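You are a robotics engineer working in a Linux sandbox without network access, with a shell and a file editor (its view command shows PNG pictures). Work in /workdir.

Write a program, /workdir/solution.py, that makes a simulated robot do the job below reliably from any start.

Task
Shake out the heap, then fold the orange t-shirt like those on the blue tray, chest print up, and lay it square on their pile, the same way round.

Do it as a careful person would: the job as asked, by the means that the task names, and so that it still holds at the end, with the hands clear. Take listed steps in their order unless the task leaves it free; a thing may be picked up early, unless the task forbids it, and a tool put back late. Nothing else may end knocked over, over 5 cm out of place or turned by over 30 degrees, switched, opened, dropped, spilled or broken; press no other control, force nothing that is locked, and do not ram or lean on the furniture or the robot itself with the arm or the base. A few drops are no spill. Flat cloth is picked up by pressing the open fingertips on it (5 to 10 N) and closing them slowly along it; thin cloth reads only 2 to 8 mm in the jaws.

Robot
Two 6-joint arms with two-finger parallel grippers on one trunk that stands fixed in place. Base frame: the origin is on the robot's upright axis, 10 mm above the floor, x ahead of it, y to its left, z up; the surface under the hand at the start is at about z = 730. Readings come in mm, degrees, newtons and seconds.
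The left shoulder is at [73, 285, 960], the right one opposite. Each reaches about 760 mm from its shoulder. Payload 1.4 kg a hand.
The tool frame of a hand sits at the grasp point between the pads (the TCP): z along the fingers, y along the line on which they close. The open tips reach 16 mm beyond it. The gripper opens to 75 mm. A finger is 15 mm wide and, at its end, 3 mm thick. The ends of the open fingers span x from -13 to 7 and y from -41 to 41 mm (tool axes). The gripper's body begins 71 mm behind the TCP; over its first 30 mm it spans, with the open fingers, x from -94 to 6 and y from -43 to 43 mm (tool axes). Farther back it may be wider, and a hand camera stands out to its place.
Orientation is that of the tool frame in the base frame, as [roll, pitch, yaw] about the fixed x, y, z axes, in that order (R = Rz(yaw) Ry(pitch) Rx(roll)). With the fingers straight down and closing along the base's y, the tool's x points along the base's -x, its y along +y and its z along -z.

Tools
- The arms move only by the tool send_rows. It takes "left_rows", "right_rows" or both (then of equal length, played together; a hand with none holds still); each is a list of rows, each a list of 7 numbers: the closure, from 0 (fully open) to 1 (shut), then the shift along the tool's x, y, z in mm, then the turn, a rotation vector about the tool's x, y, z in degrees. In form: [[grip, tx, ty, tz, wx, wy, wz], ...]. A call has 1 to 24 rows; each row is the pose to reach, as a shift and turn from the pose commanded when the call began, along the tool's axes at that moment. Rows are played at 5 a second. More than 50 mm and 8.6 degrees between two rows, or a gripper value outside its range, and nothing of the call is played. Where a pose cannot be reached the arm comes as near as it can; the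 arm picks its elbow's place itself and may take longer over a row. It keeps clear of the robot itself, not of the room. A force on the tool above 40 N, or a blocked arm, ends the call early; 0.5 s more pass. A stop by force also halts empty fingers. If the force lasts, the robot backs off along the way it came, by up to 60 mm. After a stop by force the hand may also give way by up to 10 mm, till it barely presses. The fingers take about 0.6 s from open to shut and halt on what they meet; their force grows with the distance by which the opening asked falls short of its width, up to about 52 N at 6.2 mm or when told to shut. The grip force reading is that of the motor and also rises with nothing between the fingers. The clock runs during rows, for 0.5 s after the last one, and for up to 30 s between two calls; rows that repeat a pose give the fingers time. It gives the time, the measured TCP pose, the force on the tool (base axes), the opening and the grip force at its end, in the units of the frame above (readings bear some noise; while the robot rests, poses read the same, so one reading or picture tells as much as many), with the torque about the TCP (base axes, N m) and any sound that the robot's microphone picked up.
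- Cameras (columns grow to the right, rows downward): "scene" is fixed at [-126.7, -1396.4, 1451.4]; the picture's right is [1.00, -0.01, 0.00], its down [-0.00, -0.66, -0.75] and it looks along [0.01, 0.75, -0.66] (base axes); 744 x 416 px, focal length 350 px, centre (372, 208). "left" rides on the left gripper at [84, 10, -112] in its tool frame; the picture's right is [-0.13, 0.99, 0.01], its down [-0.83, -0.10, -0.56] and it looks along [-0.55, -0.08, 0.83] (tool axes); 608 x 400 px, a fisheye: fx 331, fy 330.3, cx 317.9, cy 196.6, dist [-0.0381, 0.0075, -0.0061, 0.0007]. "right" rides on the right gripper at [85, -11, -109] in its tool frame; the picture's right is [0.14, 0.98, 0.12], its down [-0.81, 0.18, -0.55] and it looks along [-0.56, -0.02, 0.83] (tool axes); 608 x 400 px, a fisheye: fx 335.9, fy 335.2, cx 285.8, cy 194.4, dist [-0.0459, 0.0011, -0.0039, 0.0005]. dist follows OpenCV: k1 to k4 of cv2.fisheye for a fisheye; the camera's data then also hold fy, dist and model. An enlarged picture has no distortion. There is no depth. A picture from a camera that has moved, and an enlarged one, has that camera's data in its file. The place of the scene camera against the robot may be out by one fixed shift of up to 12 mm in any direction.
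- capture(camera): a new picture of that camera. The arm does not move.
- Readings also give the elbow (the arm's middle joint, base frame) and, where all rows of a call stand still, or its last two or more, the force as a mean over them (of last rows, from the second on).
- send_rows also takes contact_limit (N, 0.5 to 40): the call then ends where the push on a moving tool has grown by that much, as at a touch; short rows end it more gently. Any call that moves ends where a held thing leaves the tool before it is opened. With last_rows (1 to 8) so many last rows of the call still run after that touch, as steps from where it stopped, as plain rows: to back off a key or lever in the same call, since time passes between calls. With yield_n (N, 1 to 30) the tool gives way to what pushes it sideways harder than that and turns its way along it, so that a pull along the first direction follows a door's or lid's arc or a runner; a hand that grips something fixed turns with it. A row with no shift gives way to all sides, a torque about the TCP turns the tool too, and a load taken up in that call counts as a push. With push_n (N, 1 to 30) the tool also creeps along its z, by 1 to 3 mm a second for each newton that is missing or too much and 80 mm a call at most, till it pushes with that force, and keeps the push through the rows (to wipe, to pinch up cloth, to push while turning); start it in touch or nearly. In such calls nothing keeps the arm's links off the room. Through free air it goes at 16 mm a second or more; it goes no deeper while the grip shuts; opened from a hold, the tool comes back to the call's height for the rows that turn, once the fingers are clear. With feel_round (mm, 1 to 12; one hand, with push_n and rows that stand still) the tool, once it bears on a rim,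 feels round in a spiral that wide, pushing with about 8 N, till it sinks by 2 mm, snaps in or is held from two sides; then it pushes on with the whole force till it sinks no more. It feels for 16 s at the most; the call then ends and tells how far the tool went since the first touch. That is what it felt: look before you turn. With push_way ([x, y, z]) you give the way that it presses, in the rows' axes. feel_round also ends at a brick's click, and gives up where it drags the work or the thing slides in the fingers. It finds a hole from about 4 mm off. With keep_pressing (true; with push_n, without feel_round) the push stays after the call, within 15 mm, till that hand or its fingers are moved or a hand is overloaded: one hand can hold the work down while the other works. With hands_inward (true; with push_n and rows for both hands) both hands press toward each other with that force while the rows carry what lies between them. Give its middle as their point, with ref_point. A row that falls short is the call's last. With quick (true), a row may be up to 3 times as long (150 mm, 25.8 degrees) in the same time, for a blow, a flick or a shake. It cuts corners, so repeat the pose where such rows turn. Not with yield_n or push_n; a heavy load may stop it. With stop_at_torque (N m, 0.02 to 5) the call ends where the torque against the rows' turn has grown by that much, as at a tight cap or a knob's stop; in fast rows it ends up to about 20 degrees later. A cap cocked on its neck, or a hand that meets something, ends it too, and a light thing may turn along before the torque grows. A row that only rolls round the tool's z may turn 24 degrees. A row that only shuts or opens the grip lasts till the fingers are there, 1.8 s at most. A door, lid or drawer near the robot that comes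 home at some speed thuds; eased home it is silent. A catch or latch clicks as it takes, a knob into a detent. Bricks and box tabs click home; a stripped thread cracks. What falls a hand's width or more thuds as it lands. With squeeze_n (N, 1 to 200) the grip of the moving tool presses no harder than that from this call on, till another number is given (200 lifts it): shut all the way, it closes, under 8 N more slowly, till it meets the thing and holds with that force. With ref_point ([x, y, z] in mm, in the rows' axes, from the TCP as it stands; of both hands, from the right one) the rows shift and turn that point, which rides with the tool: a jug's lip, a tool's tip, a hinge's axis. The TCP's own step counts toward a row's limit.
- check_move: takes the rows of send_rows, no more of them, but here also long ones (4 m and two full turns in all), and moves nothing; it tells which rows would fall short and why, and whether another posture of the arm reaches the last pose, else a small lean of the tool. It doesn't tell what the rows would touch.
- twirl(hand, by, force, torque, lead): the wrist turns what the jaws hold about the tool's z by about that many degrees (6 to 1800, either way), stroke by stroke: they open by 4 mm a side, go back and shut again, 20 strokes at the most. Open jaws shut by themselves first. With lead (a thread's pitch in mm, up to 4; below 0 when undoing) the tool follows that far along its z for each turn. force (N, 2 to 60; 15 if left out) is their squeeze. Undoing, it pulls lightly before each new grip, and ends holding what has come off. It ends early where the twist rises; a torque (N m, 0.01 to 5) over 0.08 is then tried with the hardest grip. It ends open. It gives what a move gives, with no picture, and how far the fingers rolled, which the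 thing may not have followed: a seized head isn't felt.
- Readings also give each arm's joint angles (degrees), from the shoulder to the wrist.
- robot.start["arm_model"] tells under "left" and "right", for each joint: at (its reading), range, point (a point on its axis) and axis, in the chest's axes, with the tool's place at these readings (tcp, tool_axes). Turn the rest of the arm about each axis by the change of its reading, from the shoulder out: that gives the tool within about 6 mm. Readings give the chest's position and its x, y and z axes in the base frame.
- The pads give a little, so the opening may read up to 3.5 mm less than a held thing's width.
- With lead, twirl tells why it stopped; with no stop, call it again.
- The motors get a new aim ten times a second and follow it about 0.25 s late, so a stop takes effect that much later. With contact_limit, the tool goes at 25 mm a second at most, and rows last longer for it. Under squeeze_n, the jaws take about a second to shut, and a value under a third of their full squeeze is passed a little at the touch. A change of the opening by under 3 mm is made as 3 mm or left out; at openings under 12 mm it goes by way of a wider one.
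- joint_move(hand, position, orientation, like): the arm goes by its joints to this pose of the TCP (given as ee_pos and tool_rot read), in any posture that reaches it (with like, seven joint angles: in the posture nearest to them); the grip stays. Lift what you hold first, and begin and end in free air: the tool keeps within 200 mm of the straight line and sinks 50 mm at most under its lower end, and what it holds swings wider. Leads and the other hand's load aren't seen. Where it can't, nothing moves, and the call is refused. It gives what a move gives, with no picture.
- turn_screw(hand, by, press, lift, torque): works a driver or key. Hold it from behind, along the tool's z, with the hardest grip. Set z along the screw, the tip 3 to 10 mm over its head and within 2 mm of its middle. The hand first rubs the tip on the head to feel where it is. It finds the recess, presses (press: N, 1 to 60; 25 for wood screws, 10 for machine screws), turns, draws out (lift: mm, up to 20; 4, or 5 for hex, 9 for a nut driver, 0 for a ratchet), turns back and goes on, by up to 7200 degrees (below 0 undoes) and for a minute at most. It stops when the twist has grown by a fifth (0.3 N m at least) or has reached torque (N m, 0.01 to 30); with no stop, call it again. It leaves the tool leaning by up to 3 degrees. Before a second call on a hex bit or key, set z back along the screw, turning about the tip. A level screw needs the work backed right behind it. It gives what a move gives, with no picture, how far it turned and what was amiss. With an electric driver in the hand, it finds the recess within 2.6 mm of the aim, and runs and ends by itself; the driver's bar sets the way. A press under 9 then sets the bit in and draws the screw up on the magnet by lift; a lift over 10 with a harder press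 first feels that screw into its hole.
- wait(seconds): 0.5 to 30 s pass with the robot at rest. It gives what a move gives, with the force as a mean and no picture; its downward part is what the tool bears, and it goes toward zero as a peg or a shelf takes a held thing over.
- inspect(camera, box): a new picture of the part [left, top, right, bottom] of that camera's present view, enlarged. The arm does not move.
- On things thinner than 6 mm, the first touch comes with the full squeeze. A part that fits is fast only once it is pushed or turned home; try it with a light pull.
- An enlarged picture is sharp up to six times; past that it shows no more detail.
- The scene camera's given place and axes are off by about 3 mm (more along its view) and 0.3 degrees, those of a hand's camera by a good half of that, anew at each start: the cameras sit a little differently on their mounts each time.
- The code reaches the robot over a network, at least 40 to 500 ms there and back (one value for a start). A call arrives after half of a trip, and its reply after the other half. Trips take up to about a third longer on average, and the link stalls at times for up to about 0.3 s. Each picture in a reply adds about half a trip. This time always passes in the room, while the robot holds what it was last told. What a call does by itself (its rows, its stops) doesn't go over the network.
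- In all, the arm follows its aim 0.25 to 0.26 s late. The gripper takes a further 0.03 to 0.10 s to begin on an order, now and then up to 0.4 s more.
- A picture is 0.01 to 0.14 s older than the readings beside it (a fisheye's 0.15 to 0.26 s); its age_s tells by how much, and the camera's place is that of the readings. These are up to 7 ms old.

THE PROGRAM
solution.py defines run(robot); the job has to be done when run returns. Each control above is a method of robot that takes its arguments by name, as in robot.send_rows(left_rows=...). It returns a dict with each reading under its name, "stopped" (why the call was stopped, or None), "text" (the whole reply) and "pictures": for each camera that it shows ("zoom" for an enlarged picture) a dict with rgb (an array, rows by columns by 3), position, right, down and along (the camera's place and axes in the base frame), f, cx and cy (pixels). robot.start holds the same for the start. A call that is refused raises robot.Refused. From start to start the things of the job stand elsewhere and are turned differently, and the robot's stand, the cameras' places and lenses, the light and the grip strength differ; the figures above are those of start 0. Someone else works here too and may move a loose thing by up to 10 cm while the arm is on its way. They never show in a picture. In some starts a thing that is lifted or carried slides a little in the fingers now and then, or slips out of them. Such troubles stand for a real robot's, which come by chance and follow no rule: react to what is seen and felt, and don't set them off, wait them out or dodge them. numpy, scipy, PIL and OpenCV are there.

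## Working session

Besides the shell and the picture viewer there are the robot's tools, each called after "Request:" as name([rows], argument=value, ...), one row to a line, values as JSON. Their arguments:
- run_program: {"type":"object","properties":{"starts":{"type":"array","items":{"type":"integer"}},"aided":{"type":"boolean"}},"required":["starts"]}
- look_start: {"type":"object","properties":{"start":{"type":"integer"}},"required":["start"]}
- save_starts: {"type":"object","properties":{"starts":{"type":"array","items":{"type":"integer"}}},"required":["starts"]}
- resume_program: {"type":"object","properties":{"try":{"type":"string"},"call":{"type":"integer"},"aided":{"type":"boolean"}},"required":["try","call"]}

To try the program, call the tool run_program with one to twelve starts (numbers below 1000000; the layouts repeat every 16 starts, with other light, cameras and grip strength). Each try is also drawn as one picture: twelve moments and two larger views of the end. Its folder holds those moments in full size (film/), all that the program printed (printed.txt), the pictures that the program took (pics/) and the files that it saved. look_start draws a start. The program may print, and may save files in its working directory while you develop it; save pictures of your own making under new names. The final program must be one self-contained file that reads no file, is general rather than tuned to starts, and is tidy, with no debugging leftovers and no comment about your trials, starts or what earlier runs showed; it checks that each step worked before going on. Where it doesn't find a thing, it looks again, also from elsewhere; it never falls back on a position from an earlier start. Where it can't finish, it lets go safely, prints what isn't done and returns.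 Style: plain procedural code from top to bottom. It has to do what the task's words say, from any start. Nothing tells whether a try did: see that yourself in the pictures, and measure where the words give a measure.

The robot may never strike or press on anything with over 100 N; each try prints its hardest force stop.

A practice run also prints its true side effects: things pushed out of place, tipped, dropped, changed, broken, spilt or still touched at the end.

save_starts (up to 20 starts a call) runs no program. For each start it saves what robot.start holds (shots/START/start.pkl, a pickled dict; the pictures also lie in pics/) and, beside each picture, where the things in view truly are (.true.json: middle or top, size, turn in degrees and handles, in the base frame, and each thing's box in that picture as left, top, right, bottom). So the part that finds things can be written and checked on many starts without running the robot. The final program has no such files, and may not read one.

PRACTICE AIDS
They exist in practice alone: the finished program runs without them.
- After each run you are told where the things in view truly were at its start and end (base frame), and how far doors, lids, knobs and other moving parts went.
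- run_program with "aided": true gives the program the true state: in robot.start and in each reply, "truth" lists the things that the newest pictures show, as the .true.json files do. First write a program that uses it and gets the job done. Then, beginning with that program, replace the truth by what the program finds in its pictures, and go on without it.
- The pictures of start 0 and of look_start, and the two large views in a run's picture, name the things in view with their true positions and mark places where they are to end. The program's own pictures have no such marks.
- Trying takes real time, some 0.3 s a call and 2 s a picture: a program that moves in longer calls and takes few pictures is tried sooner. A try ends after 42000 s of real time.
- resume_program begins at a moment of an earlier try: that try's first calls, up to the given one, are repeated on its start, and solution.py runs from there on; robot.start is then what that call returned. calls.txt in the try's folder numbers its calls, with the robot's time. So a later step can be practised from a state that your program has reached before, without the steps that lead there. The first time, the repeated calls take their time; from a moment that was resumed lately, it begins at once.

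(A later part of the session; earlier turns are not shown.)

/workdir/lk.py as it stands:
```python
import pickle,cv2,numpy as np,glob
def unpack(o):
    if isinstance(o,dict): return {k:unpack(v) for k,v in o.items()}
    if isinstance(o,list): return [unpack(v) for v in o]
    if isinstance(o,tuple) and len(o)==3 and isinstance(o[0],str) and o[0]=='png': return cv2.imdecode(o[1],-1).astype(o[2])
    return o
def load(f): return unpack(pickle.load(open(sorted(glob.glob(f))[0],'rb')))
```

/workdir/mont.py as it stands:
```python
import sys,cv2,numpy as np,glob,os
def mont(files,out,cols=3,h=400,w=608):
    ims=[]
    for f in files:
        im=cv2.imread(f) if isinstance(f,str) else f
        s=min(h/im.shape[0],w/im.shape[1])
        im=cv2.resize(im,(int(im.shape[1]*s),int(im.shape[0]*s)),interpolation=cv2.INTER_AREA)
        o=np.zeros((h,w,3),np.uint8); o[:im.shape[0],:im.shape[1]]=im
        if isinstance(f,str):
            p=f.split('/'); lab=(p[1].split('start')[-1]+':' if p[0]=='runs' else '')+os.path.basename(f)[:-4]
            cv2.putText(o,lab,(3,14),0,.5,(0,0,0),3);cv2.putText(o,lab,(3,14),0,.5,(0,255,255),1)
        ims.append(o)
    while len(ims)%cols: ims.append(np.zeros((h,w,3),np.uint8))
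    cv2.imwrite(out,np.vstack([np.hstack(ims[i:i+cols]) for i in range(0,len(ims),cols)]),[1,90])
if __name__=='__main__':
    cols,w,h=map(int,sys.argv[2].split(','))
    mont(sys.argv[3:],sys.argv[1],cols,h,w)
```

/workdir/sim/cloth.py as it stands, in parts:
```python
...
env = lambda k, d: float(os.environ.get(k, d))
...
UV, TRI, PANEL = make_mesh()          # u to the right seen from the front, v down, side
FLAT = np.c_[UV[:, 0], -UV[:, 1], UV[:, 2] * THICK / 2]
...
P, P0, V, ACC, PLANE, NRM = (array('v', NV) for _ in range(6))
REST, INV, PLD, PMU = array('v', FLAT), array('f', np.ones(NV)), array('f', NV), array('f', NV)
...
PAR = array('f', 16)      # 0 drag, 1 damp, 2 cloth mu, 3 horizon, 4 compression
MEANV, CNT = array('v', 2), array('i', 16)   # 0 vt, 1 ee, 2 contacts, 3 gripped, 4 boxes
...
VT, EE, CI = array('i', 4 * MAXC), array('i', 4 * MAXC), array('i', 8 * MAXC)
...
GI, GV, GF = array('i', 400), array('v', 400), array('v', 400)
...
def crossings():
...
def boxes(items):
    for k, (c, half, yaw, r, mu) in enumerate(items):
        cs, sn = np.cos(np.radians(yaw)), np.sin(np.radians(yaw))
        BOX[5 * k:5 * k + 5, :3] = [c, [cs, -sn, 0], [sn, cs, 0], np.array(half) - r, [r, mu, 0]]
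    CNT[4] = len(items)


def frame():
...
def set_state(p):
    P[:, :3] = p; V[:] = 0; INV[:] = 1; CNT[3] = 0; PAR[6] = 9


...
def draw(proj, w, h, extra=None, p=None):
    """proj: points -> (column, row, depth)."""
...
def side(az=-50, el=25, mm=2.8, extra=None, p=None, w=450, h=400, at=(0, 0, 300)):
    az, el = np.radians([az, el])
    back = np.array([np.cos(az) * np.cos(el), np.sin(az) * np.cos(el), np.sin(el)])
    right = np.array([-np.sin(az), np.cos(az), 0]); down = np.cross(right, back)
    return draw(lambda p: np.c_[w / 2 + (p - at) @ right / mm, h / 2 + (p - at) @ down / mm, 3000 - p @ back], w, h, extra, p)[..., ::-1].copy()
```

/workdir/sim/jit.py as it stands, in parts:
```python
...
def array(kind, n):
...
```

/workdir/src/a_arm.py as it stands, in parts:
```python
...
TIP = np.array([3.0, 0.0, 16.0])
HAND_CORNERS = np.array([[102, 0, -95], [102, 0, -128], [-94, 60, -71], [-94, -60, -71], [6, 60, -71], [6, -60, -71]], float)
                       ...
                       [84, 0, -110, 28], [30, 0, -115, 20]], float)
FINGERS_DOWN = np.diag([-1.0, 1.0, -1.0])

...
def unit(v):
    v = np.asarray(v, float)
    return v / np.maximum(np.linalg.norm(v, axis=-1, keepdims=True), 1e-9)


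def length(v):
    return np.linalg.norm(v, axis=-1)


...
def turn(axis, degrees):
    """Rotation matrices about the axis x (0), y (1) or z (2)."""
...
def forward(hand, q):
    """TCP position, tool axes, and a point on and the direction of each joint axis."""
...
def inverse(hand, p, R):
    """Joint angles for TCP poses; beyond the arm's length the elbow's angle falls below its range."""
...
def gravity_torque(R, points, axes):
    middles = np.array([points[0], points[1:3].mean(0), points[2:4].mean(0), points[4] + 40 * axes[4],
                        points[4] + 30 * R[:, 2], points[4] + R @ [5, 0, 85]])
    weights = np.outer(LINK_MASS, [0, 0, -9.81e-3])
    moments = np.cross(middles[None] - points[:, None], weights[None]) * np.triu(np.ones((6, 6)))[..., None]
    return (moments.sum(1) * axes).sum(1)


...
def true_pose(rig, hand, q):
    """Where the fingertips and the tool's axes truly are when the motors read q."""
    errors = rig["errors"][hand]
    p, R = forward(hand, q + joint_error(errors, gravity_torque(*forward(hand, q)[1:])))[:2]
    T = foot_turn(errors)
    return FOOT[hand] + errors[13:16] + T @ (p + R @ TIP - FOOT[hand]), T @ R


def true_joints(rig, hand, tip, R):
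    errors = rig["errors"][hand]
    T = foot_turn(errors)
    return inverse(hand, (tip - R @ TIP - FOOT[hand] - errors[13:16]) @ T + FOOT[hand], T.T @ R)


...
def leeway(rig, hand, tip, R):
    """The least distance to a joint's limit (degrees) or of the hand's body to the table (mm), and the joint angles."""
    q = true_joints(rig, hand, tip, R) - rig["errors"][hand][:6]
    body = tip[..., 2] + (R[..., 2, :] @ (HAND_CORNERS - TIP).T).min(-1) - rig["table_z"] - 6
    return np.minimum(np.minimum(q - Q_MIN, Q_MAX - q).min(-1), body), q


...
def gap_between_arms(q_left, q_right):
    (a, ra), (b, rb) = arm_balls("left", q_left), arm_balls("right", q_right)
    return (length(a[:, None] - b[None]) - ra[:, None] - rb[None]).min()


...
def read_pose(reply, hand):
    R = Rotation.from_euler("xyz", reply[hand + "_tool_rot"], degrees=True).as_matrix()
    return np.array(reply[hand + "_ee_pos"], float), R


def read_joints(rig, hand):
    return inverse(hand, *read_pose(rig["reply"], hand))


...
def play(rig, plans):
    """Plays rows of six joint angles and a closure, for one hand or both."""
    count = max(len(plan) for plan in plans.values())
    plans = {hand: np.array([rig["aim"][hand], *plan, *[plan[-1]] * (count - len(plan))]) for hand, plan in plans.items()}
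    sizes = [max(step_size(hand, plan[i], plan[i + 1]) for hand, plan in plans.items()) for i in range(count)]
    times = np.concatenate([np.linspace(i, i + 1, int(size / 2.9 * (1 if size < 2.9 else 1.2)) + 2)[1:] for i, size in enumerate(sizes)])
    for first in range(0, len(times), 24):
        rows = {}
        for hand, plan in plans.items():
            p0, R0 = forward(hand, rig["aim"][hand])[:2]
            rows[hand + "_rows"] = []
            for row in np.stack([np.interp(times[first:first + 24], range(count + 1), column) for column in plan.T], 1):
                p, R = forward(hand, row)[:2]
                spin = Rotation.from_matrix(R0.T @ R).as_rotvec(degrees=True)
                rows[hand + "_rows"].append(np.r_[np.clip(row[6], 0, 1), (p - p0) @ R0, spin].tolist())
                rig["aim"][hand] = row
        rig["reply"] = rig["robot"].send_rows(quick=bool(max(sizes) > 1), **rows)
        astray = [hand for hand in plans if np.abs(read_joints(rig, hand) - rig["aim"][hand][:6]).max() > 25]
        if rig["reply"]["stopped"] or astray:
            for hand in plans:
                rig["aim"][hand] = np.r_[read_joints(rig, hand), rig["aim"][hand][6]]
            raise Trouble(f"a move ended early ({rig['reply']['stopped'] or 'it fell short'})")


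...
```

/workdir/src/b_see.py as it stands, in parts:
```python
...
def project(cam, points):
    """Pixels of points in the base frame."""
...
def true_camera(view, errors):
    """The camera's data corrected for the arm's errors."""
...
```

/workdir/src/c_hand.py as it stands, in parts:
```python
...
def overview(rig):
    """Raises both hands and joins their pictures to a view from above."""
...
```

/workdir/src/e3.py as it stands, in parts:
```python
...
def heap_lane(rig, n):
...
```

View /workdir/v/m.jpg

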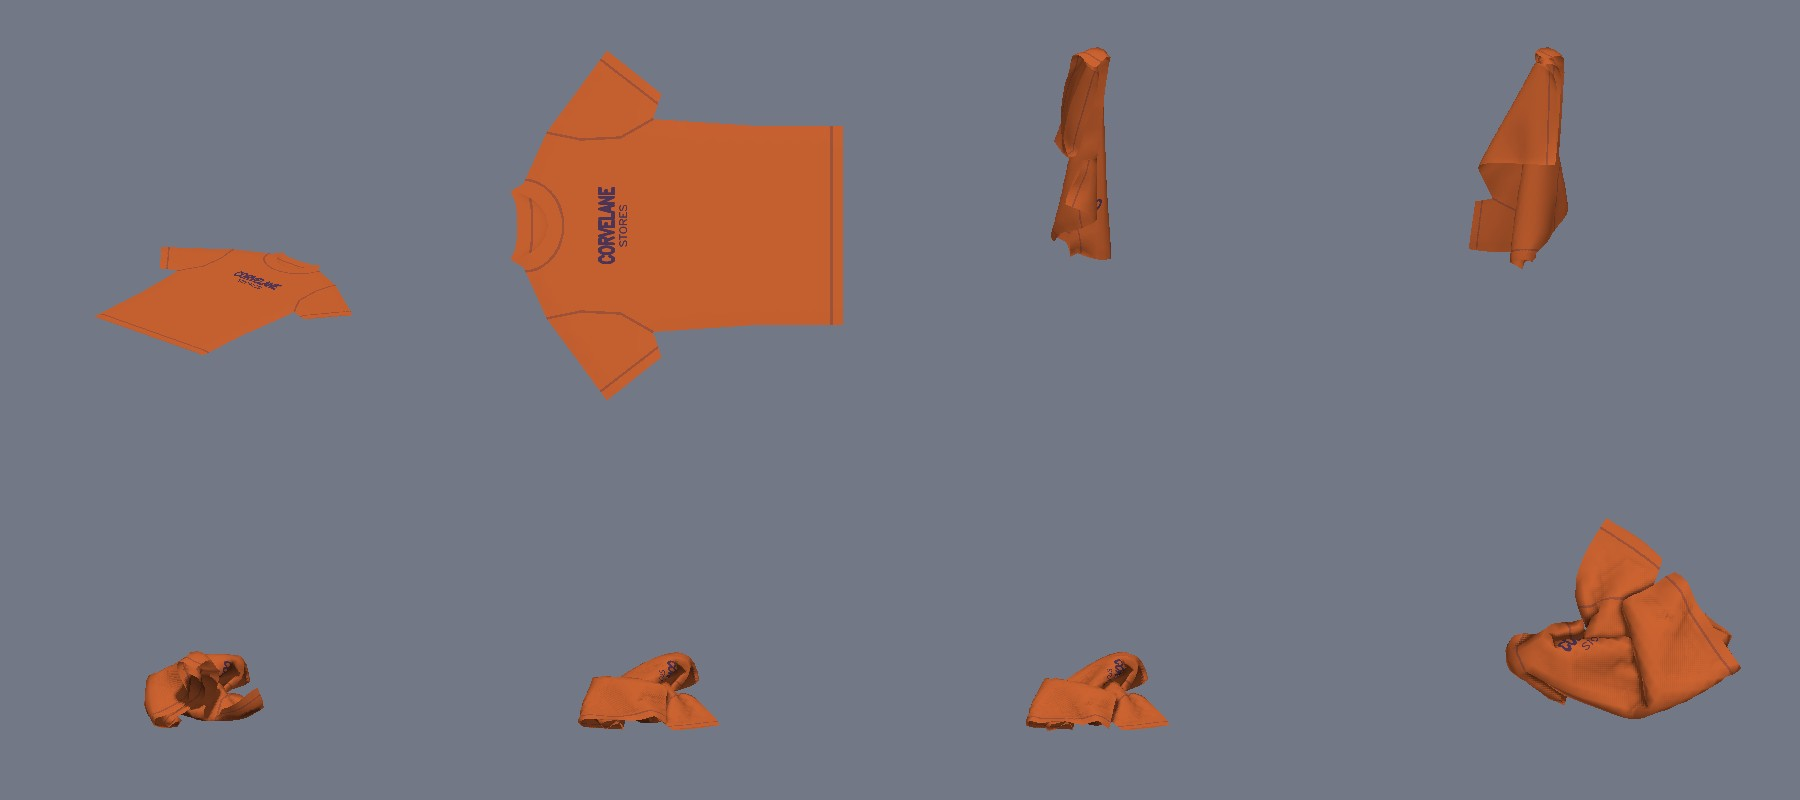

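```bash
cd /workdir && export OMP_NUM_THREADS=1 && cat runs/007_start4/log.txt | cut -c1-400 | head -70; cat src/e4.py; python3 - <<'E'
import pickle,numpy as np,json
from lk import *
np.set_printoptions(precision=1,suppress=True,linewidth=200)
for n in range(1,13):
    r=pickle.load(open(f'v/rig{n}.pkl','rb'));print(n,list(r.keys()) if n==1 else '',r['room'])
for n in range(16):
    t=json.load(open(f'shots/{n}/pics/000_scene.true.json'))
    if n==0: print(t)
s=pickle.load(open('shots/0/start.pkl','rb'));print({k:v for k,v in s['pictures']['left'].items() if k!='rgb'})
k=load('runs/006_start0/k08*');print({k:v for k,v in k['zooms'][0]['cam'].items() if k!='rgb'},k['zooms'][0]['cam']['rgb'].shape)
E
```

```text
[2.0 +2.0 w2/2] send_rows n7 Q  l: [ 312.6  331.5 1202.2] F[ 1.5 -0.3  2.7] g0.0/40.3 r: [399.5 -56.8 952.6] F[2.6 1.6 0.9] g56.1/0.1
dict_keys(['stopped', 'text', 'right hand would fall short', 'truth', 'pictures'])
-180 760 0 0 right hand would fall short: row 22, 23, 24 (row 22: the arm would meet the robot's body; short by 8.0 mm and 0.0 degrees; no clear posture reaches the last pose from here)
-180 760 0 20 right hand would fall short: row 10, 11, 12, 13, 14, 15, 16, 17, 18, 19, 20, 21, 22, 23, 24 (row 10: the arm would meet the robot's body; short by 13.0 mm and 0.0 degrees; no clear posture reaches the last pose from here)
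-180 760 0 40 right hand would fall short: row 8, 9, 10, 11, 12, 13, 14, 15, 16, 17, 18, 19, 20, 21, 22, 23, 24 (row 8: the arm would meet the robot's body; short by 10.0 mm and 0.0 degrees; no clear posture reaches the last pose from here)
-180 760 0 -20 right hand would fall short: row 24 (row 24: the arm would meet the robot's body; short by 9.0 mm and 0.0 degrees; no clear posture reaches the last pose from here; it does with the tool turned by [0.0, 15.0, 0.0] degrees about the base axes)
-180 760 60 0 right hand would fall short: row 18, 19, 20, 21, 22, 23, 24 (row 18: the arm would meet the robot's body; short by 3.0 mm and 0.0 degrees; no clear posture reaches the last pose from here)
-180 760 90 0 right hand would fall short: row 18, 19, 20, 21, 22, 23, 24 (row 18: the arm would meet the robot's body; short by 7.0 mm and 0.0 degrees; no clear posture reaches the last pose from here)
-180 760 -60 20 right hand would fall short: row 15, 16, 17, 18, 19, 20, 21, 22, 23, 24 (row 15: the arm would meet the robot's body; short by 10.0 mm and 0.0 degrees; no clear posture reaches the last pose from here)
-180 760 120 0 right hand would fall short: row 14, 15, 16, 17, 18, 19, 20, 21, 22, 23, 24 (row 14: the arm would meet the robot's body; short by 6.0 mm and 0.0 degrees; no clear posture reaches the last pose from here)
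-180 830 0 0 right hand would fall short: row 23, 24 (row 23: the arm would meet the robot's body; short by 11.0 mm and 0.0 degrees; no clear posture reaches the last pose from here)
-180 830 0 20 right hand would fall short: row 22, 23, 24 (row 22: the arm would meet the robot's body; short by 12.0 mm and 0.0 degrees; no clear posture reaches the last pose from here)
-180 830 0 40 right hand would fall short: row 8, 9, 10, 11, 12, 13, 14, 15, 16, 17, 18, 19, 20, 21, 22, 23, 24 (row 8: the arm would meet the robot's body; short by 12.0 mm and 0.0 degrees; no clear posture reaches the last pose from here)
-180 830 0 -20 right hand would fall short: row 22, 23, 24 (row 22: the arm would meet the robot's body; short by 7.0 mm and 0.0 degrees; no clear posture reaches the last pose from here)
-180 830 60 0 right hand would fall short: row 19, 20, 21, 22, 23, 24 (row 19: the arm would meet the robot's body; short by 4.0 mm and 0.0 degrees; no clear posture reaches the last pose from here)
-180 830 90 0 right hand would fall short: row 19, 20, 21, 22, 23, 24 (row 19: the arm would meet the robot's body; short by 6.0 mm and 0.0 degrees; no clear posture reaches the last pose from here)
-180 830 -60 20 right hand would fall short: row 19, 20, 21, 22, 23, 24 (row 19: the arm would meet the robot's body; short by 10.0 mm and 0.0 degrees; no clear posture reaches the last pose from here)
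-180 830 120 0 right hand would fall short: row 18, 19, 20, 21, 22, 23, 24 (row 18: the arm would meet the robot's body; short by 13.0 mm and 0.0 degrees; no clear posture reaches the last pose from here)
-180 900 0 0 every row is in reach
-180 900 0 20 every row is in reach
-180 900 0 40 every row is in reach
-180 900 0 -20 every row is in reach
-180 900 60 0 every row is in reach
-180 900 90 0 every row is in reach
-180 900 -60 20 right hand would fall short: row 24 (row 24: joint 6 at its end (1 is at the shoulder); short by 5.0 mm and 0.0 degrees; no clear posture reaches the last pose from here; it does with the tool turned by [-7.0, 12.0, -5.0] degrees about the base axes)
-180 900 120 0 every row is in reach
-540 790 0 0 every row is in reach
-540 790 0 20 every row is in reach
-540 790 0 40 every row is in reach
-540 790 0 -20 every row is in reach
-540 790 60 0 right hand would fall short: row 24 (row 24: joint 6 at its end (1 is at the shoulder); short by 12.0 mm and 0.0 degrees; no clear posture reaches the last pose from here; it does with the tool turned by [7.0, 13.0, 0.0] degrees about the base axes)
-540 790 -60 20 every row is in reach
20 790 0 0 right hand would fall short: row 23, 24 (row 23: the arm would meet the robot's body; short by 11.0 mm and 0.0 degrees; no clear posture reaches the last pose from here)
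20 790 0 20 right hand would fall short: row 11, 12, 13, 14, 15, 16, 17, 18, 19, 20, 21, 22, 23, 24 (row 11: the arm would meet the robot's body; short by 4.0 mm and 0.0 degrees; no clear posture reaches the last pose from here)
20 790 0 40 right hand would fall short: row 8, 9, 10, 11, 12, 13, 14, 15, 16, 17, 18, 19, 20, 21, 22, 23, 24 (row 8: the arm would meet the robot's body; short by 12.0 mm and 0.0 degrees; no clear posture reaches the last pose from here)
20 790 0 -20 right hand would fall short: row 1, 2, 23, 24 (row 1: joint 4 at its end (1 is at the shoulder); short by 45.0 mm and 5.0 degrees; no clear posture reaches the last pose from here)
20 790 60 0 right hand would fall short: row 18, 19, 20, 21, 22, 23, 24 (row 18: the arm would meet the robot's body; short by 3.0 mm and 0.0 degrees; no clear posture reaches the last pose from here)
20 790 90 0 right hand would fall short: row 18, 19, 20, 21, 22, 23, 24 (row 18: the arm would meet the robot's body; short by 9.0 mm and 0.0 degrees; no clear posture reaches the last pose from here)
20 790 120 0 right hand would fall short: row 14, 15, 16, 17, 18, 19, 20, 21, 22, 23, 24 (row 14: the arm would meet the robot's body; short by 6.0 mm and 0.0 degrees; no clear posture reaches the last pose from here)
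[6.5 +4.5 w1/10] send_rows n2 Q  r: [298.7 -18.2 958.9] F[1.4 2.8 1. ] g56.1/0.0
[8.5 +2.0 w2/12] send_rows n7 Q  r: [299.5 -18.3 773.2] F[0.  0.3 0.9] g56.1/0.0
clock: 8.5
left_ee_pos: [312.5, 331.5, 1201.9]
left_tool_rot: [-145.1, 18.5, -99.6]
left_ft_force: [0.1, -0.3, 0.8]
left_mean force: [0.21, -0.61, 0.87]
left_torque: [0.03, 0.01, -0.01]
left_grip_width: 0.0
left_grasp_force: 40.4
left_joint angles: [-16.1, -15.3, 0.0, 70.8, 85.6, 89.3, 58.7]
left_elbow: [11.9, 285.8, 1215.0]
right_ee_pos: [299.5, -18.3, 773.2]
right_tool_rot: [179.7, 14.9, -179.9]
right_ft_force: [0.0, 0.3, 0.9]
right_mean force: [-0.23, 0.62, 0.54]
right_torque: [-0.01, 0.0, 0.0]
right_grip_width: 56.1
right_grasp_force: 0.0
right_joint angles: [49.6, 33.0, 0.0, 111.1, 25.8, 101.1, 48.4]
right_elbow: [166.0, -175.1, 1181.0]
right joints allow a turn about the tool's z of: [70.0, -170.0]
chest position: [-0.2, -0.1, 960.0]
chest axes: [[1.0, 0.0, 0.0], [0.0, 1.0, 0.0], [0.0, 0.0, 1.0]] dict_keys(['stopped', 'text', 'clock', 'left_ee_pos', 'left_tool_rot', 'left_ft_force', 'left_mean force', 'left_torque', 'left_grip_width', 'left_grasp_force', 'left_joint angles', 'left_elbow', 'right_ee_pos', 'right_tool_rot', 'right_ft_force', 'right_mean force', 'right_torque', 'right_grip_width', 'right_grasp_force', 'right_join
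[9.7 +1.2 w1/13] send_rows n3 Q  r: [280.1 -21.5 957.2] F[-1.4 -2.6 -2.2] g56.1/0.0
[11.1 +1.4 w1/14] send_rows n7 Q  r: [280.4 -18.9 781.2] F[0.6 0.8 0.2] g56.1/0.0
clock: 11.1
left_ee_pos: [312.5, 331.5, 1201.9]
left_tool_rot: [-145.1, 18.5, -99.6]
left_ft_force: [0.1, -0.1, 1.0]
left_torque: [0.02, 0.03, -0.03]


def run(robot):
    rig = new_rig(robot)
    rig["errors"] = {h: np.zeros(24) for h in HANDS}
    rig["table_z"] = 735
    go(rig, {"left": np.r_[PARKED * MIRROR, 1], "right": np.r_[inverse("right", np.array([400, -60, 950.]), attitude(0, 0)), 0.25]})
    p0, R0 = forward("right", rig["aim"]["right"])[:2]
    first = True
    for y, z in ((-180, 760), (-180, 830), (-180, 900), (-540, 790), (20, 790)):
        for yaw, tilt in ((0, 0), (0, 20), (0, 40), (0, -20), (60, 0), (90, 0), (-60, 20), (120, 0)):
            R = attitude(yaw, tilt)
            xs = np.linspace(380, 150, 24)
            if (np.abs(inverse("right", np.array([300, y, z * 1.]), R)[5]) > 115):
                continue
            rows = [[0.25, *((np.array([x, y, z]) - p0) @ R0), *Rotation.from_matrix(R0.T @ R).as_rotvec(degrees=True)] for x in xs]
            r = robot.check_move(right_rows=np.array(rows).tolist())
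            if first:
                note(r.keys())
            note(y, z, yaw, tilt, r["text"][:1500 if first else 260].replace("\n", " | "))
            first = False
    for x in (300, 280, 260):
        R = attitude(0, 15)
        go(rig, {"right": np.r_[inverse("right", np.array([x, -20, 960.]), R), 0.25]})
        try:
            play(rig, {"right": [np.r_[inverse("right", np.array([x, -20, z * 1.]), R), 0.25] for z in (900, 840, 800, 770, 770, 770, 770)]})
        except Trouble as t:
            note(t)
        note(rig["reply"]["text"], rig["reply"].keys())
        rig["aim"]["right"][:6] = read_joints(rig, "right")
1 ['reply', 'errors', 'room', 'table', 'tray', 'table_z', 'table_yaw', 'fit'] [ 248.5 1054.3 -582.4  615.7   -0.2  731.7   69.4  511.1  346.1   14.6  316.8  397.5    8.3]
2  [ 227.4 1032.3 -588.7  607.1    4.5  736.    69.3  452.4  370.9  -11.3  316.7  396.5    8. ]
3  [ 255.2 1063.4 -612.9  585.6    5.8  725.8   69.1  482.5  378.3   11.   316.9  397.3    9.3]
4  [ 242.4 1049.6 -587.6  614.7    1.4  729.6   69.8  520.2  351.2    7.5  318.4  398.3    8.4]
5  [ 225.1 1031.7 -581.6  615.4   -6.4  729.5   70.2  515.4  324.     9.8  316.6  397.5    8.8]
6  [ 244.9 1051.9 -614.4  584.4    4.6  735.4   69.1  500.8  410.5   -9.6  316.1  395.3    9. ]
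7  [ 240.4 1045.6 -580.   614.    -6.5  729.6   69.   563.8  293.2   -8.7  316.3  394.1    9.9]
8  [ 238.  1047.3 -601.2  598.4    5.   729.8   68.5  448.1  363.9    5.7  316.2  396.3    8.3]
9  [ 247.5 1052.3 -584.8  611.     1.5  731.1   68.9  523.8  395.8   -0.4  319.4  397.3    8.9]
10  [ 229.4 1035.3 -613.9  584.    -1.5  746.6   69.4  493.7  339.5  -15.9  314.9  394.9    9.5]
11  [ 244.5 1049.8 -606.4  587.8   -0.8  731.1   68.8  534.1  357.1    4.8  316.   396.7    8.9]
12  [ 230.8 1038.9 -583.6  615.1    0.3  744.3   69.5  529.2  359.   -14.5  316.2  397.3    7.8]
{'time_s': 0.0, 'things': [{'name': 'orange t-shirt', 'centre': [479.0, -250.0, 769.0], 'corners': [[432.0, -351.0, 739.0], [590.0, -295.0, 782.0], [542.0, -130.0, 739.0], [352.0, -186.0, 740.0]], 'top_z': 846.0, 'own_corners': [[434.0, -151.0, 739.0], [470.0, -196.0, 732.0], [372.0, -171.0, 738.0], [547.0, -155.0, 731.0]], 'lies_open': 0.13, 'neck': [469.0, -351.0, 735.0], 'box': [491, 118, 569, 167]}]}
{'position': array([ 188.1,   10.2, 1093.8]), 'right': array([ 0.1,  1. , -0. ]), 'down': array([ 0.8, -0.1,  0.6]), 'along': array([ 0.5, -0.1, -0.8]), 'f': 331.0, 'cx': 317.9, 'cy': 196.6, 'fy': 330.3, 'dist': array([-0.,  0., -0.,  0.]), 'model': 'fisheye', 'age_s': 0.215}
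{'position': array([ 389.8,  175.2, 1253.3]), 'right': array([-0.9,  0. , -0.5]), 'down': array([-0.3,  0.8,  0.6]), 'along': array([ 0.4,  0.6, -0.7]), 'f': 520.8, 'cx': 347.9, 'cy': 413.6, 'age_s': 0.224} (608, 608, 3)
```

```bash
cd /workdir && python3 - <<'E'
s=open('src/a_arm.py').read()
s=s.replace('''    """The least distance to a joint's limit (degrees) or of the hand's body to the table (mm), and the joint angles."""
    q = true_joints(rig, hand, tip, R) - rig["errors"][hand][:6]
    body = tip[..., 2] + (R[..., 2, :] @ (HAND_CORNERS - TIP).T).min(-1) - rig["table_z"] - 6
''','''    """The least distance to a joint's limit (degrees) or of the hand to the table or the trunk (mm), and the joint angles."""
    q = true_joints(rig, hand, tip, R) - rig["errors"][hand][:6]
    x, y, z = np.moveaxis(tip[..., None] + R @ (HAND_CORNERS - TIP).T, -2, 0)
    body = np.minimum(z - rig["table_z"] - 6, np.max([x - TRUNK[0], np.abs(y) - TRUNK[1], z - TRUNK[2]], 0)).min(-1)
''')
s=s.replace('''FINGERS_DOWN =''','''TRUNK = (178.0, 490.0, 858.0)
FINGERS_DOWN =''',1)
s=s.replace('''        astray = [hand for hand in plans if np.abs(read_joints(rig, hand) - rig["aim"][hand][:6]).max() > 25]
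        if rig["reply"]["stopped"] or astray:''','''        if rig["reply"]["stopped"] or "out of reach" in rig["reply"]["text"]:''')
open('src/a_arm.py','w').write(s)
E
cat > sim/bot.py <<'E'
"""Stand-in robot on the local cloth model (development only)."""
import os, sys, pickle, types, copy
import numpy as np, cv2
from scipy.spatial.transform import Rotation as Rot
import cloth as C
cv2.setNumThreads(1)


def program(*parts):
    m = types.ModuleType('S')
    for p in parts:
        exec(compile(open(f'/workdir/src/{p}.py').read(), f'/workdir/src/{p}.py', 'exec'), m.__dict__)
    return m


A = program('a_arm', 'b_see')
HANDS = A.HANDS
near = lambda u, v: int(np.argmin(np.linalg.norm(C.UV - [u, v, 0], axis=1)))
KEYS = dict(hemL=near(-200, 665), hemR=near(200, 665), tipR=near(350, 193), tipL=near(-350, 193), shR=near(186, 72), shL=near(-186, 72), neck=near(0, 14))


class Refused(Exception):
    pass


def grid(w, l, n=9):
    u, v = np.meshgrid(np.linspace(-w / 2, w / 2, n), np.linspace(0, l, n))
    i = np.arange(n * n).reshape(n, n)[:-1, :-1].ravel()
    return np.c_[u.ravel(), v.ravel()], np.vstack([np.c_[i, i + n, i + 1], np.c_[i + 1, i + n, i + n + 1]])


class Bot:
    Refused = Refused

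    def __init__(s, seed, film=False):
        s.seed, s.n, s.rng = seed, seed % 12 + 1, np.random.default_rng(seed)
        s.start = pickle.load(open(f'/workdir/shots/{s.n}/start.pkl', 'rb'))
        s.base = pickle.load(open(f'/workdir/v/rig{s.n}.pkl', 'rb'))
        s.true = {'errors': s.base['errors']}
        s.O = np.array([500, -200, s.base['table_z']])
        s.cmd = {h: A.read_pose(s.start, h) for h in HANDS}
        s.mount = dict(s.cmd)
        s.bias = {h: s.rng.normal(0, 2.5, 3) * [1, 1, 0] for h in HANDS}
        s.closure = {h: 0.0 for h in HANDS}
        s.grip, s.off, s.clock, s.awake, s.film, s.shots = {}, {h: np.zeros(3) for h in HANDS}, 0.0, 0, [], film
        s.floor, s.calls, s.active, s.next_shot, s.view = {h: 3.0 for h in HANDS}, 0, 0.0, 0, {}
        s.slip, s.last_uv, s.hook = 0.0, {}, None
        room = s.base['room']
        s.pile_yaw = room[9] + s.rng.uniform(-2, 2)
        s.pile = np.r_[room[7:9] + s.rng.uniform(-6, 6, 2), s.O[2]]
        s.world()

    def world(s):
        room, O = s.base['room'], s.O
        T = A.turn(2, room[4])
        mu = C.env('TMU', 0.6)
        C.boxes([(T @ [room[:2].mean() + 100, room[2:4].mean(), O[2] - 400] - O, ((room[1] - room[0]) / 2 + 100, (room[3] - room[2]) / 2, 400), room[4], 14, mu),
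                 (T @ [room[1] + 200, 0, O[2]] - O, (200, 900, 900), room[4], 14, mu),
                 (np.r_[room[7:9], O[2] - 39] - O, (200, 160, 50), room[9], 14, mu),
                 (s.pile - [8, 0, 8] - O, (166, 136, 50), s.pile_yaw, 14, mu),
                 ([-10, 0, 805] - O, (170, 460, 40), 0, 14, 0.4),
                 (np.array([0, 0, -100]) - O, (3000, 3000, 100), 0, 14, mu)])
        ps, ts, uvs, ks, n = [], [], [], [], 0
        for w, l, z, c, yaw, kind in [(316, 396, 9, room[7:9], room[9], 3)] + [(265, 340, z, s.pile[:2], s.pile_yaw, 2) for z in (12, 22, 32, 42)]:
            uv, t = grid(w, l)
            if kind == 2:
                uv[:9, 1] = [48, 33, 0, 10, 14, 10, 0, 33, 48]
            ps.append(np.c_[l / 2 - uv[:, 1], -uv[:, 0], 0 * uv[:, 0]] @ A.turn(2, yaw).T + np.r_[c, O[2] + z] - O)
            ts.append(t + n); uvs.append(uv); ks += [kind] * len(t); n += len(uv)
        s.extra = np.vstack(ps), np.vstack(ts), np.vstack(uvs), np.array(ks)

    def rig(s, S):
        rig = copy.deepcopy({k: v for k, v in s.base.items() if k != 'reply'})
        rig.update(robot=s, reply=s.reply())
        rig['aim'] = {h: np.r_[S.read_joints(rig, h), s.closure[h]] for h in HANDS}
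        return rig

    def points(s):
        return C.P[:, :3] + s.O

    def flat(s, x, y, yaw, face=1):
        """yaw: heading of the collar"""
        C.set_state(((C.FLAT + [0, 332, 0]) * [face, 1, face]) @ A.turn(2, yaw - 90).T + [x - 500, y + 200, 3.2])
        s.settle(0.6)

    def settle(s, T):
        for _ in range(int(T / C.FRAME)):
            C.frame()

    def heap(s):
        f = f'/workdir/sim/heaps/{C.NV}_{s.seed}.npy'
        if not os.path.exists(f):
            C.boxes([((0, 0, -100), (2000, 2000, 100), 0, 15, .6)])
            while True:
                k = s.rng.integers(C.NV)
                face = s.rng.choice([-1, 1])
                C.set_state(((C.FLAT - C.FLAT[k] * [1, 1, 0]) * [face, 1, face]) @ A.turn(2, s.rng.uniform(0, 360)).T + [0, 0, 3.2])
                g = np.flatnonzero(np.linalg.norm(C.UV[:, :2] - C.UV[k, :2], axis=1) < 18)
                C.CNT[3] = len(g); C.GI[:len(g)] = g; C.INV[g] = 0
                for T, v in ((1.6, [0, 0, 760]), (0.8, [0, 0, 0]), (1.5, [*s.rng.normal(0, 30, 2), -660])):
                    for i in range(int(T / C.FRAME)):
                        C.GV[:len(g), :3] = np.array(v) / T * C.DT * 2 * np.sin(np.pi * i * C.FRAME / T) ** 2
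                        C.frame()
                C.CNT[3] = 0; C.INV[:] = 1
                for i in range(500):
                    d = C.P[:, :2] - C.P[:, :2].mean(0); r = np.linalg.norm(d, axis=1, keepdims=True)
                    C.V[:, :2] -= d / r * np.clip((r - 90) / 30, 0, 1) * 18
                    C.V[:] *= 0.99
                    C.frame()
                s.settle(0.8)
                if C.crossings() < 25:
                    break
            np.save(f, C.P[:, :3] - np.r_[C.P[:, :2].mean(0), 0])
            s.world()
        s.rng = np.random.default_rng(s.seed + 999)
        C.set_state(np.load(f) + [s.rng.uniform(-80, 0), s.rng.uniform(-145, 0), 0])

    def reply(s, stopped=None, text=''):
        r = dict(stopped=stopped, text=text, clock=s.clock)
        for h in HANDS:
            p, R = s.cmd[h]
            r[h + '_ee_pos'] = list(p + s.off[h] + s.bias[h] * 0.6); r[h + '_tool_rot'] = list(Rot.from_matrix(R).as_euler('xyz', degrees=True))
            r[h + '_grip_width'] = max(75 * (1 - s.closure[h]), 4.0 * (h in s.grip)); r[h + '_grasp_force'] = 52.0 if h in s.grip else 39.0
            r[h + '_ft_force'] = list(s.off[h] * 0.16)
        p = s.points()
        r['truth'] = [dict(name='orange t-shirt', own_corners=[list(p[KEYS[k]]) for k in ('hemL', 'hemR', 'tipR', 'tipL')], neck=list(p[KEYS['neck']]))]
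        return r

    def pose_row(s, h, p, R, closure):
        q = A.inverse(h, p, R)
        tip, Rt = A.true_pose(s.true, h, q)
        return np.r_[tip + s.bias[h] - s.O, Rt.ravel(), closure], q

    def wait(s, seconds):
        return s.send_rows(right_rows=[[s.closure['right'], 0, 0, 0, 0, 0, 0]] * max(1, int(seconds * 5 - 2)))

    def send_rows(s, quick=False, **kw):
        s.calls += 1
        n = max(len(kw.get(h + '_rows', [])) for h in HANDS)
        assert 0 < n <= 24
        keys, qs, text, poses = [], [], '', {}
        for h in HANDS:
            p0, R0 = s.cmd[h]
            rows = np.array([[s.closure[h], 0, 0, 0, 0, 0, 0]] + kw.get(h + '_rows', [[s.closure[h], 0, 0, 0, 0, 0, 0]] * n))
            spin = Rot.from_rotvec(rows[:, 4:], degrees=True)
            assert A.length(np.diff(rows[:, 1:4], axis=0)).max() <= (150 if quick else 50), rows
            assert np.degrees((spin[:-1].inv() * spin[1:]).magnitude()).max() <= (25.8 if quick else 8.6), rows
            poses[h] = list(zip(p0 + rows[:, 1:4] @ R0.T, R0 @ spin.as_matrix(), rows[:, 0]))
            k, q = zip(*[s.pose_row(h, *x) for x in poses[h]])
            keys.append(k); qs.append(q)
        qs = np.array(qs)
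        for i in range(1, n + 1):
            for j, h in enumerate(HANDS):
                p, R, _ = poses[h][i]
                c = p + (A.HAND_CORNERS * [1, .72, 1]) @ R.T
                if (qs[j, i] < A.Q_MIN - 2).any() or (qs[j, i] > A.Q_MAX + 2).any() or (np.abs(c) < [168, 470, 850]).all(1).any():
                    text = f'{h} hand out of reach row {i} {p} {qs[j, i]}'
            if A.gap_between_arms(*qs[:, i]) < -12:
                text = f'out of reach: arms meet, row {i}'
            if text:
                print(text); n = max(i - 1, 1)
                break
        keys = np.array(keys)[:, :n + 1]
        for h in HANDS:
            s.cmd[h], s.closure[h] = poses[h][n][:2], poses[h][n][2]
        times = np.r_[0, np.cumsum(0.2 * np.maximum(np.abs(np.diff(qs[:, :n + 1], axis=1)).max((0, 2)) / 40, 1))]
        t = np.arange(0, times[-1] + 0.8, C.FRAME)
        if s.grip or s.awake > 0 or keys[:, :, 2].min() < 70:
            from scipy.signal import lfilter, bilinear
            ba = bilinear([225], [1, 24, 225], 1 / C.FRAME)
            track = np.array([[np.interp(t - 0.1, times, c - c[0]) for c in k.T] for k in keys])
            track = (lfilter(*ba, track) + keys[:, 0, :, None]).transpose(2, 0, 1)
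            s.run(track)
        s.clock += t[-1]
        return s.reply(None, text)

    def regrip(s):
        C.INV[:] = 1
        n = 0
        for g in s.grip.values():
            g['at'] = slice(n, n + len(g['v'])); C.GI[g['at']] = g['v']; C.INV[g['v']] = 0; n += len(g['v'])
        C.CNT[3] = n; C.GF[:] = 0

    def attach(s, h, row):
        tip, R = row[:3], row[3:12].reshape(3, 3)
        ey = A.unit(R[:, 1] * [1, 1, 0]); F = np.c_[np.cross(ey, [0, 0, 1]), ey, [0, 0, 1]]
        d = (C.P[:, :3] - tip) @ F
        half = 75 * (1 - row[12]) / 2
        m = (np.abs(d[:, 0]) < 11) & (np.abs(d[:, 1]) < max(half - 4, 12))
        if m.sum() < 2 or d[m, 2].max() < -6:
            return
        top = d[m, 2].max()
        if top > C.env('DEEP', 45):
            m &= d[:, 2] > top - 25
        v = np.flatnonzero(m)
        loc = d[v] - [0, 0, d[v, 2].min()]
        th = np.radians(C.env('RIDGE', 50))
        end = loc * [1, np.cos(th), 1] + np.outer((half - np.abs(loc[:, 1])) * np.sin(th), [0, 0, 1])
        s.grip[h] = dict(v=v, a=loc @ F.T @ R, b=end @ F.T @ R, c0=row[12], share=0.0, floor=C.P[v, 2].min(), f=np.zeros(3), vel=np.zeros(3), top=0)
        s.last_uv[h] = C.UV[v]
        s.regrip()

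    def run(s, track):
        shut = np.diff(track[:, :, 12], axis=0, prepend=track[:1, :, 12])
        cand = (shut > 2e-4) & (track[:, :, 2] < 62) & (track[:, :, 12] < 0.8)
        tried = set()
        for k, rows in enumerate(track):
            for j, h in enumerate(HANDS):
                g = s.grip.get(h)
                row = rows[j]
                if g is None:
                    if cand[k, j] and h not in tried:
                        tried.add(h); s.attach(h, row)
                    continue
                g['top'] = max(g['top'], row[12])
                if row[12] < g['top'] - 0.25 or (s.slip and row[2] > 80 and s.rng.random() < s.slip * C.FRAME):
                    del s.grip[h]; s.off[h] = np.zeros(3); s.regrip()
                    continue
                share = min(max((row[12] - g['c0']) / (0.95 - g['c0']), 0), 1)
                tip = row[:3] + s.off[h]
                if tip[2] > g['floor'] + 20:
                    g['floor'] = 2.0
                tip[2] = max(tip[2], g['floor'])
                goal = (g['b'] if share == 1 else g['a'] + share * (g['b'] - g['a'])) @ row[3:12].reshape(3, 3).T + tip
                C.GV[g['at'], :3] = (goal - C.P[g['v'], :3]) / C.SUB
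                force = C.GF[g['at'], :3].sum(0) * (C.MASS / C.DT ** 2 / C.SUB / 1000); C.GF[g['at']] = 0
                g['vel'] += C.FRAME * (force * 1000 - 200 * s.off[h] - 30 * g['vel']) / 1.5
                s.off[h] = s.off[h] + C.FRAME * g['vel']
                s.awake = 1.3
            if s.awake > 0:
                C.frame(); s.awake -= C.FRAME; s.active += C.FRAME
                if s.hook:
                    s.hook(s)
                if s.shots and s.active >= s.next_shot:
                    s.next_shot = s.active + s.shots; s.film.append(C.side(extra=s.extra, **s.view))

    def capture(s, camera, box=None):
        h = camera
        cam = dict(s.start['pictures'][h])
        true = cam
        if h != 'scene':
            (p0, R0), (p, R) = s.mount[h], A.read_pose(s.reply(), h)
            cam['position'] = p + R @ R0.T @ (cam['position'] - p0)
            for a in ('right', 'down', 'along'):
                cam[a] = R @ R0.T @ cam[a]
            if box is not None:
                cam = {k: cam[k] for k in ('position', 'right', 'down', 'along')}
                cam.update(f=520.8, cx=347.9, cy=413.6, rgb=np.zeros((608, 608, 3)))
            q = A.inverse(h, p, R)
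            true = A.true_camera(dict(hand=h, cam=cam, read=(p, R), q=q, torque=A.gravity_torque(*A.forward(h, q)[1:])), s.true['errors'][h])
        proj = lambda p: np.c_[A.project(true, p + s.O), (p + s.O - true['position']) @ true['along']]
        cam['rgb'] = cv2.GaussianBlur(C.draw(proj, *cam['rgb'].shape[1::-1], s.extra), (0, 0), 0.7)
        return dict(pictures={h if box is None else 'zoom': cam})

    def inspect(s, camera, box):
        return s.capture(camera, box)

    def top(s, label='', marks=True):
        im = C.top(extra=s.extra, w=500)
        px = lambda p: (int((450 - p[1]) / 2), int((450 - p[0]) / 2))
        cv2.polylines(im, [np.array([px(p - s.O[:2]) for p in s.base['table']])], True, (60, 60, 60), 1)
        if marks:
            for k, c in zip(KEYS.values(), [(255, 0, 0), (255, 255, 0), (0, 255, 0), (0, 255, 255), (255, 255, 255), (255, 255, 255), (255, 0, 255)]):
                cv2.circle(im, px(C.P[k]), 4, c, 1)
        cv2.putText(im, label, (4, 14), 0, .5, (0, 255, 255), 1)
        return im
E
mkdir -p sim/heaps; cat > sim/t2.py <<'E'
import time,sys
from bot import *
from mont import mont
S=program('a_arm','b_see','c_hand','dev','e3')
ims=[]
def look(rig,tag):
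    sight=S.overview(rig);b=rig['robot'];b.truth={'orange t-shirt':b.reply()['truth'][0]}
    n=C.crossings();print(tag,n,np.unique(np.round(C.UV[C.CI[:n],:2]/40)*40,axis=0).astype(int).tolist(),C.P[:,2].max(),round(time.time()-t),round(b.active));C.PAR[6]=9
    ims.append(sight['rgb'][30:470,240:690,::-1].copy());return sight
S.look=look;S.note=lambda *a:0;S.snap=lambda *a:0
for seed in map(int,sys.argv[2:]):
    t=time.time()
    b=Bot(seed);b.heap();rig=b.rig(S)
    try:S.heap_lane(rig,0)
    except Exception as e:print(repr(e))
    while len(ims)%6:ims.append(ims[0]*0)
mont(ims,sys.argv[1],6,293,300)
E
cd sim; export OMP_NUM_THREADS=1; (STEP=20 BEND=15 python3 t2.py /tmp/a.jpg 0 1 > /tmp/a.log &  STEP=20 BEND=20 python3 t2.py /tmp/b.jpg 2 3; wait); cat /tmp/a.log; cd ..; python3 mont.py v/m.jpg 1,1800,586 /tmp/a.jpg /tmp/b.jpg
```

```text
heap 18 [[-40, 120], [-40, 160], [0, 80], [40, 40], [40, 80], [80, 40], [80, 80], [80, 280], [80, 320]] 107.4349 3 0
s1 2 [[160, 560], [160, 600]] 39.260357 10 11
s2 48 [[-200, 480], [-160, 480], [-120, 440], [-80, 400], [0, 680], [40, 640], [80, 600], [80, 640], [80, 680], [120, 600], [120, 640], [120, 680], [160, 640], [160, 680]] 71.73878 17 23
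d3 95 [[-80, 400], [0, 280], [0, 320], [0, 360], [0, 400], [0, 680], [40, 280], [40, 320], [40, 360], [40, 640], [80, 600], [80, 640], [80, 680], [120, 640], [120, 680], [160, 640], [160, 680]] 96.492065 24 34
a4 95 [[-80, 400], [0, 280], [0, 320], [0, 360], [0, 400], [0, 680], [40, 280], [40, 320], [40, 360], [40, 640], [80, 600], [80, 640], [80, 680], [120, 640], [120, 680], [160, 640], [160, 680]] 96.492065 25 34
TypeError('cannot unpack non-iterable NoneType object')
heap 7 [[-320, 200], [-320, 240], [120, 400]] 55.261814 3 0
s1 42 [[-320, 200], [-320, 240], [-160, 400], [-120, 360], [-120, 400], [-120, 440], [-120, 480], [-80, 360], [-80, 400], [-80, 440]] 125.542366 10 11
s2 55 [[-320, 200], [-320, 240], [-160, 280], [-160, 320], [-160, 400], [-120, 360], [-120, 400], [-120, 440], [-120, 480], [-80, 360], [-80, 400], [-80, 440], [-40, 600], [0, 560], [0, 600], [40, 560], [40, 600], [40, 640]] 99.01719 16 22
d3 111 [[-320, 200], [-320, 240], [-200, 400], [-200, 600], [-160, 520], [-160, 560], [-160, 600], [-120, 360], [-120, 400], [-120, 440], [-120, 480], [-80, 360], [-80, 400], [-80, 440], [160, 680], [240, 160], [240, 200], [280, 160], [280, 200], [280, 240], [320, 160], [320, 200], [320, 240]] 71.7927 23 36
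a4 83 [[-320, 200], [-320, 240], [-200, 600], [-160, 480], [-160, 560], [-160, 600], [-120, 360], [-120, 400], [-120, 480], [-80, 360], [-80, 400], [240, 160], [240, 200], [280, 160], [280, 200], [320, 160]] 119.375854 32 54
a5 47 [[-320, 200], [-320, 240], [-200, 600], [-160, 560], [-160, 600], [-120, 360], [-120, 400], [-80, 360], [-80, 400], [200, 160], [240, 160], [240, 200], [280, 160], [280, 200], [320, 160]] 80.33806 38 66
heap 23 [[-160, 240], [-80, 240], [-40, 0], [0, 0], [40, 520], [40, 560], [80, 560], [120, 560], [160, 520], [160, 600], [200, 640], [240, 120], [280, 160]] 101.93962 6 0
s1 15 [[-240, 120], [-240, 160], [-200, 120], [-120, 120], [-120, 160], [80, 40], [120, 40]] 76.7521 12 11
s2 42 [[-240, 120], [-240, 160], [-200, 120], [-160, 160], [-120, 120], [-120, 160], [-120, 480], [-120, 520], [-80, 520], [-40, 0], [-40, 40], [0, 40], [0, 80], [40, 80], [80, 40], [80, 80], [80, 120], [120, 80], [120, 120], [120, 560], [120, 600], [120, 640], [160, 560], [280, 320]] 77.26878 17 22
d3 20 [[-360, 200], [-320, 200], [-200, 160], [-160, 80], [160, 640], [200, 640]] 56.766018 23 34
a4 33 [[-360, 200], [-320, 200], [-280, 120], [-280, 160], [-240, 120], [-240, 160], [160, 640], [200, 640]] 35.990917 29 47
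a5 44 [[-360, 200], [-320, 160], [-320, 200], [-280, 120], [-280, 160], [-280, 200], [-240, 120], [-240, 160], [280, 160], [280, 200], [280, 240], [320, 200]] 37.120525 35 59
heap 20 [[-320, 160], [-280, 160], [-280, 240], [-240, 200], [-120, 120], [-120, 160], [-80, 520], [-40, 520], [0, 120], [0, 160], [40, 160], [160, 320], [160, 360]] 96.24803 6 0
s1 21 [[-200, 240], [-80, 80], [-80, 120], [-80, 320], [-40, 320], [0, 120], [0, 160], [0, 320], [40, 40], [40, 80], [40, 160], [80, 40]] 72.45443 12 11
s2 52 [[-200, 240], [-200, 280], [-200, 440], [-160, 440], [-160, 680], [-120, 80], [-120, 320], [-120, 640], [-120, 680], [-80, 80], [-80, 200], [-80, 240], [-80, 280], [-80, 320], [-40, 280], [-40, 320], [-40, 600], [-40, 640], [0, 120], [0, 160], [0, 600], [40, 40], [40, 80], [40, 120], [40, 160], [80, 40]] 86.777 17 22
d3 113 [[-320, 240], [-160, 680], [-120, 320], [-120, 640], [-120, 680], [-80, 280], [-80, 320], [-80, 360], [-40, 280], [-40, 320], [0, 120], [40, 80], [40, 120], [40, 160], [40, 200], [80, 0], [80, 80], [80, 120], [80, 160], [80, 200], [120, 80], [120, 120], [120, 160], [120, 200], [160, 120], [160, 160], [160, 200], [200, 120], [280, 200], [320, 200]] 81.995804 23 35
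a4 165 [[-320, 200], [-320, 240], [-200, 120], [-160, 80], [-160, 120], [-160, 600], [-160, 640], [-160, 680], [-120, 80], [-120, 160], [-120, 320], [-120, 640], [-120, 680], [-80, 120], [-80, 160], [-80, 200], [-80, 280], [-80, 320], [-80, 360], [-40, 120], [-40, 280], [-40, 320], [0, 80], [0, 200], [40, 80], [40, 120], [40, 160], [40, 200], [40, 240], [80, 0], [80, 120], [80, 160], [80, 200], [80, 240], [80, 280], [120, 120], [120, 160], [120, 200], [160, 160], [160, 200], [280, 200], [320, 200]] 72.49263 29 46
a5 124 [[-200, 680], [-160, 680], [-80, 120], [-80, 160], [-80, 200], [0, 200], [40, 0], [40, 80], [40, 120], [40, 160], [40, 200], [40, 240], [80, 0], [80, 80], [80, 120], [80, 160], [80, 200], [80, 240], [80, 280], [120, 120], [120, 160], [120, 200], [120, 240], [160, 240], [240, 200], [240, 240], [280, 200], [320, 200]] 62.443726 36 59
```

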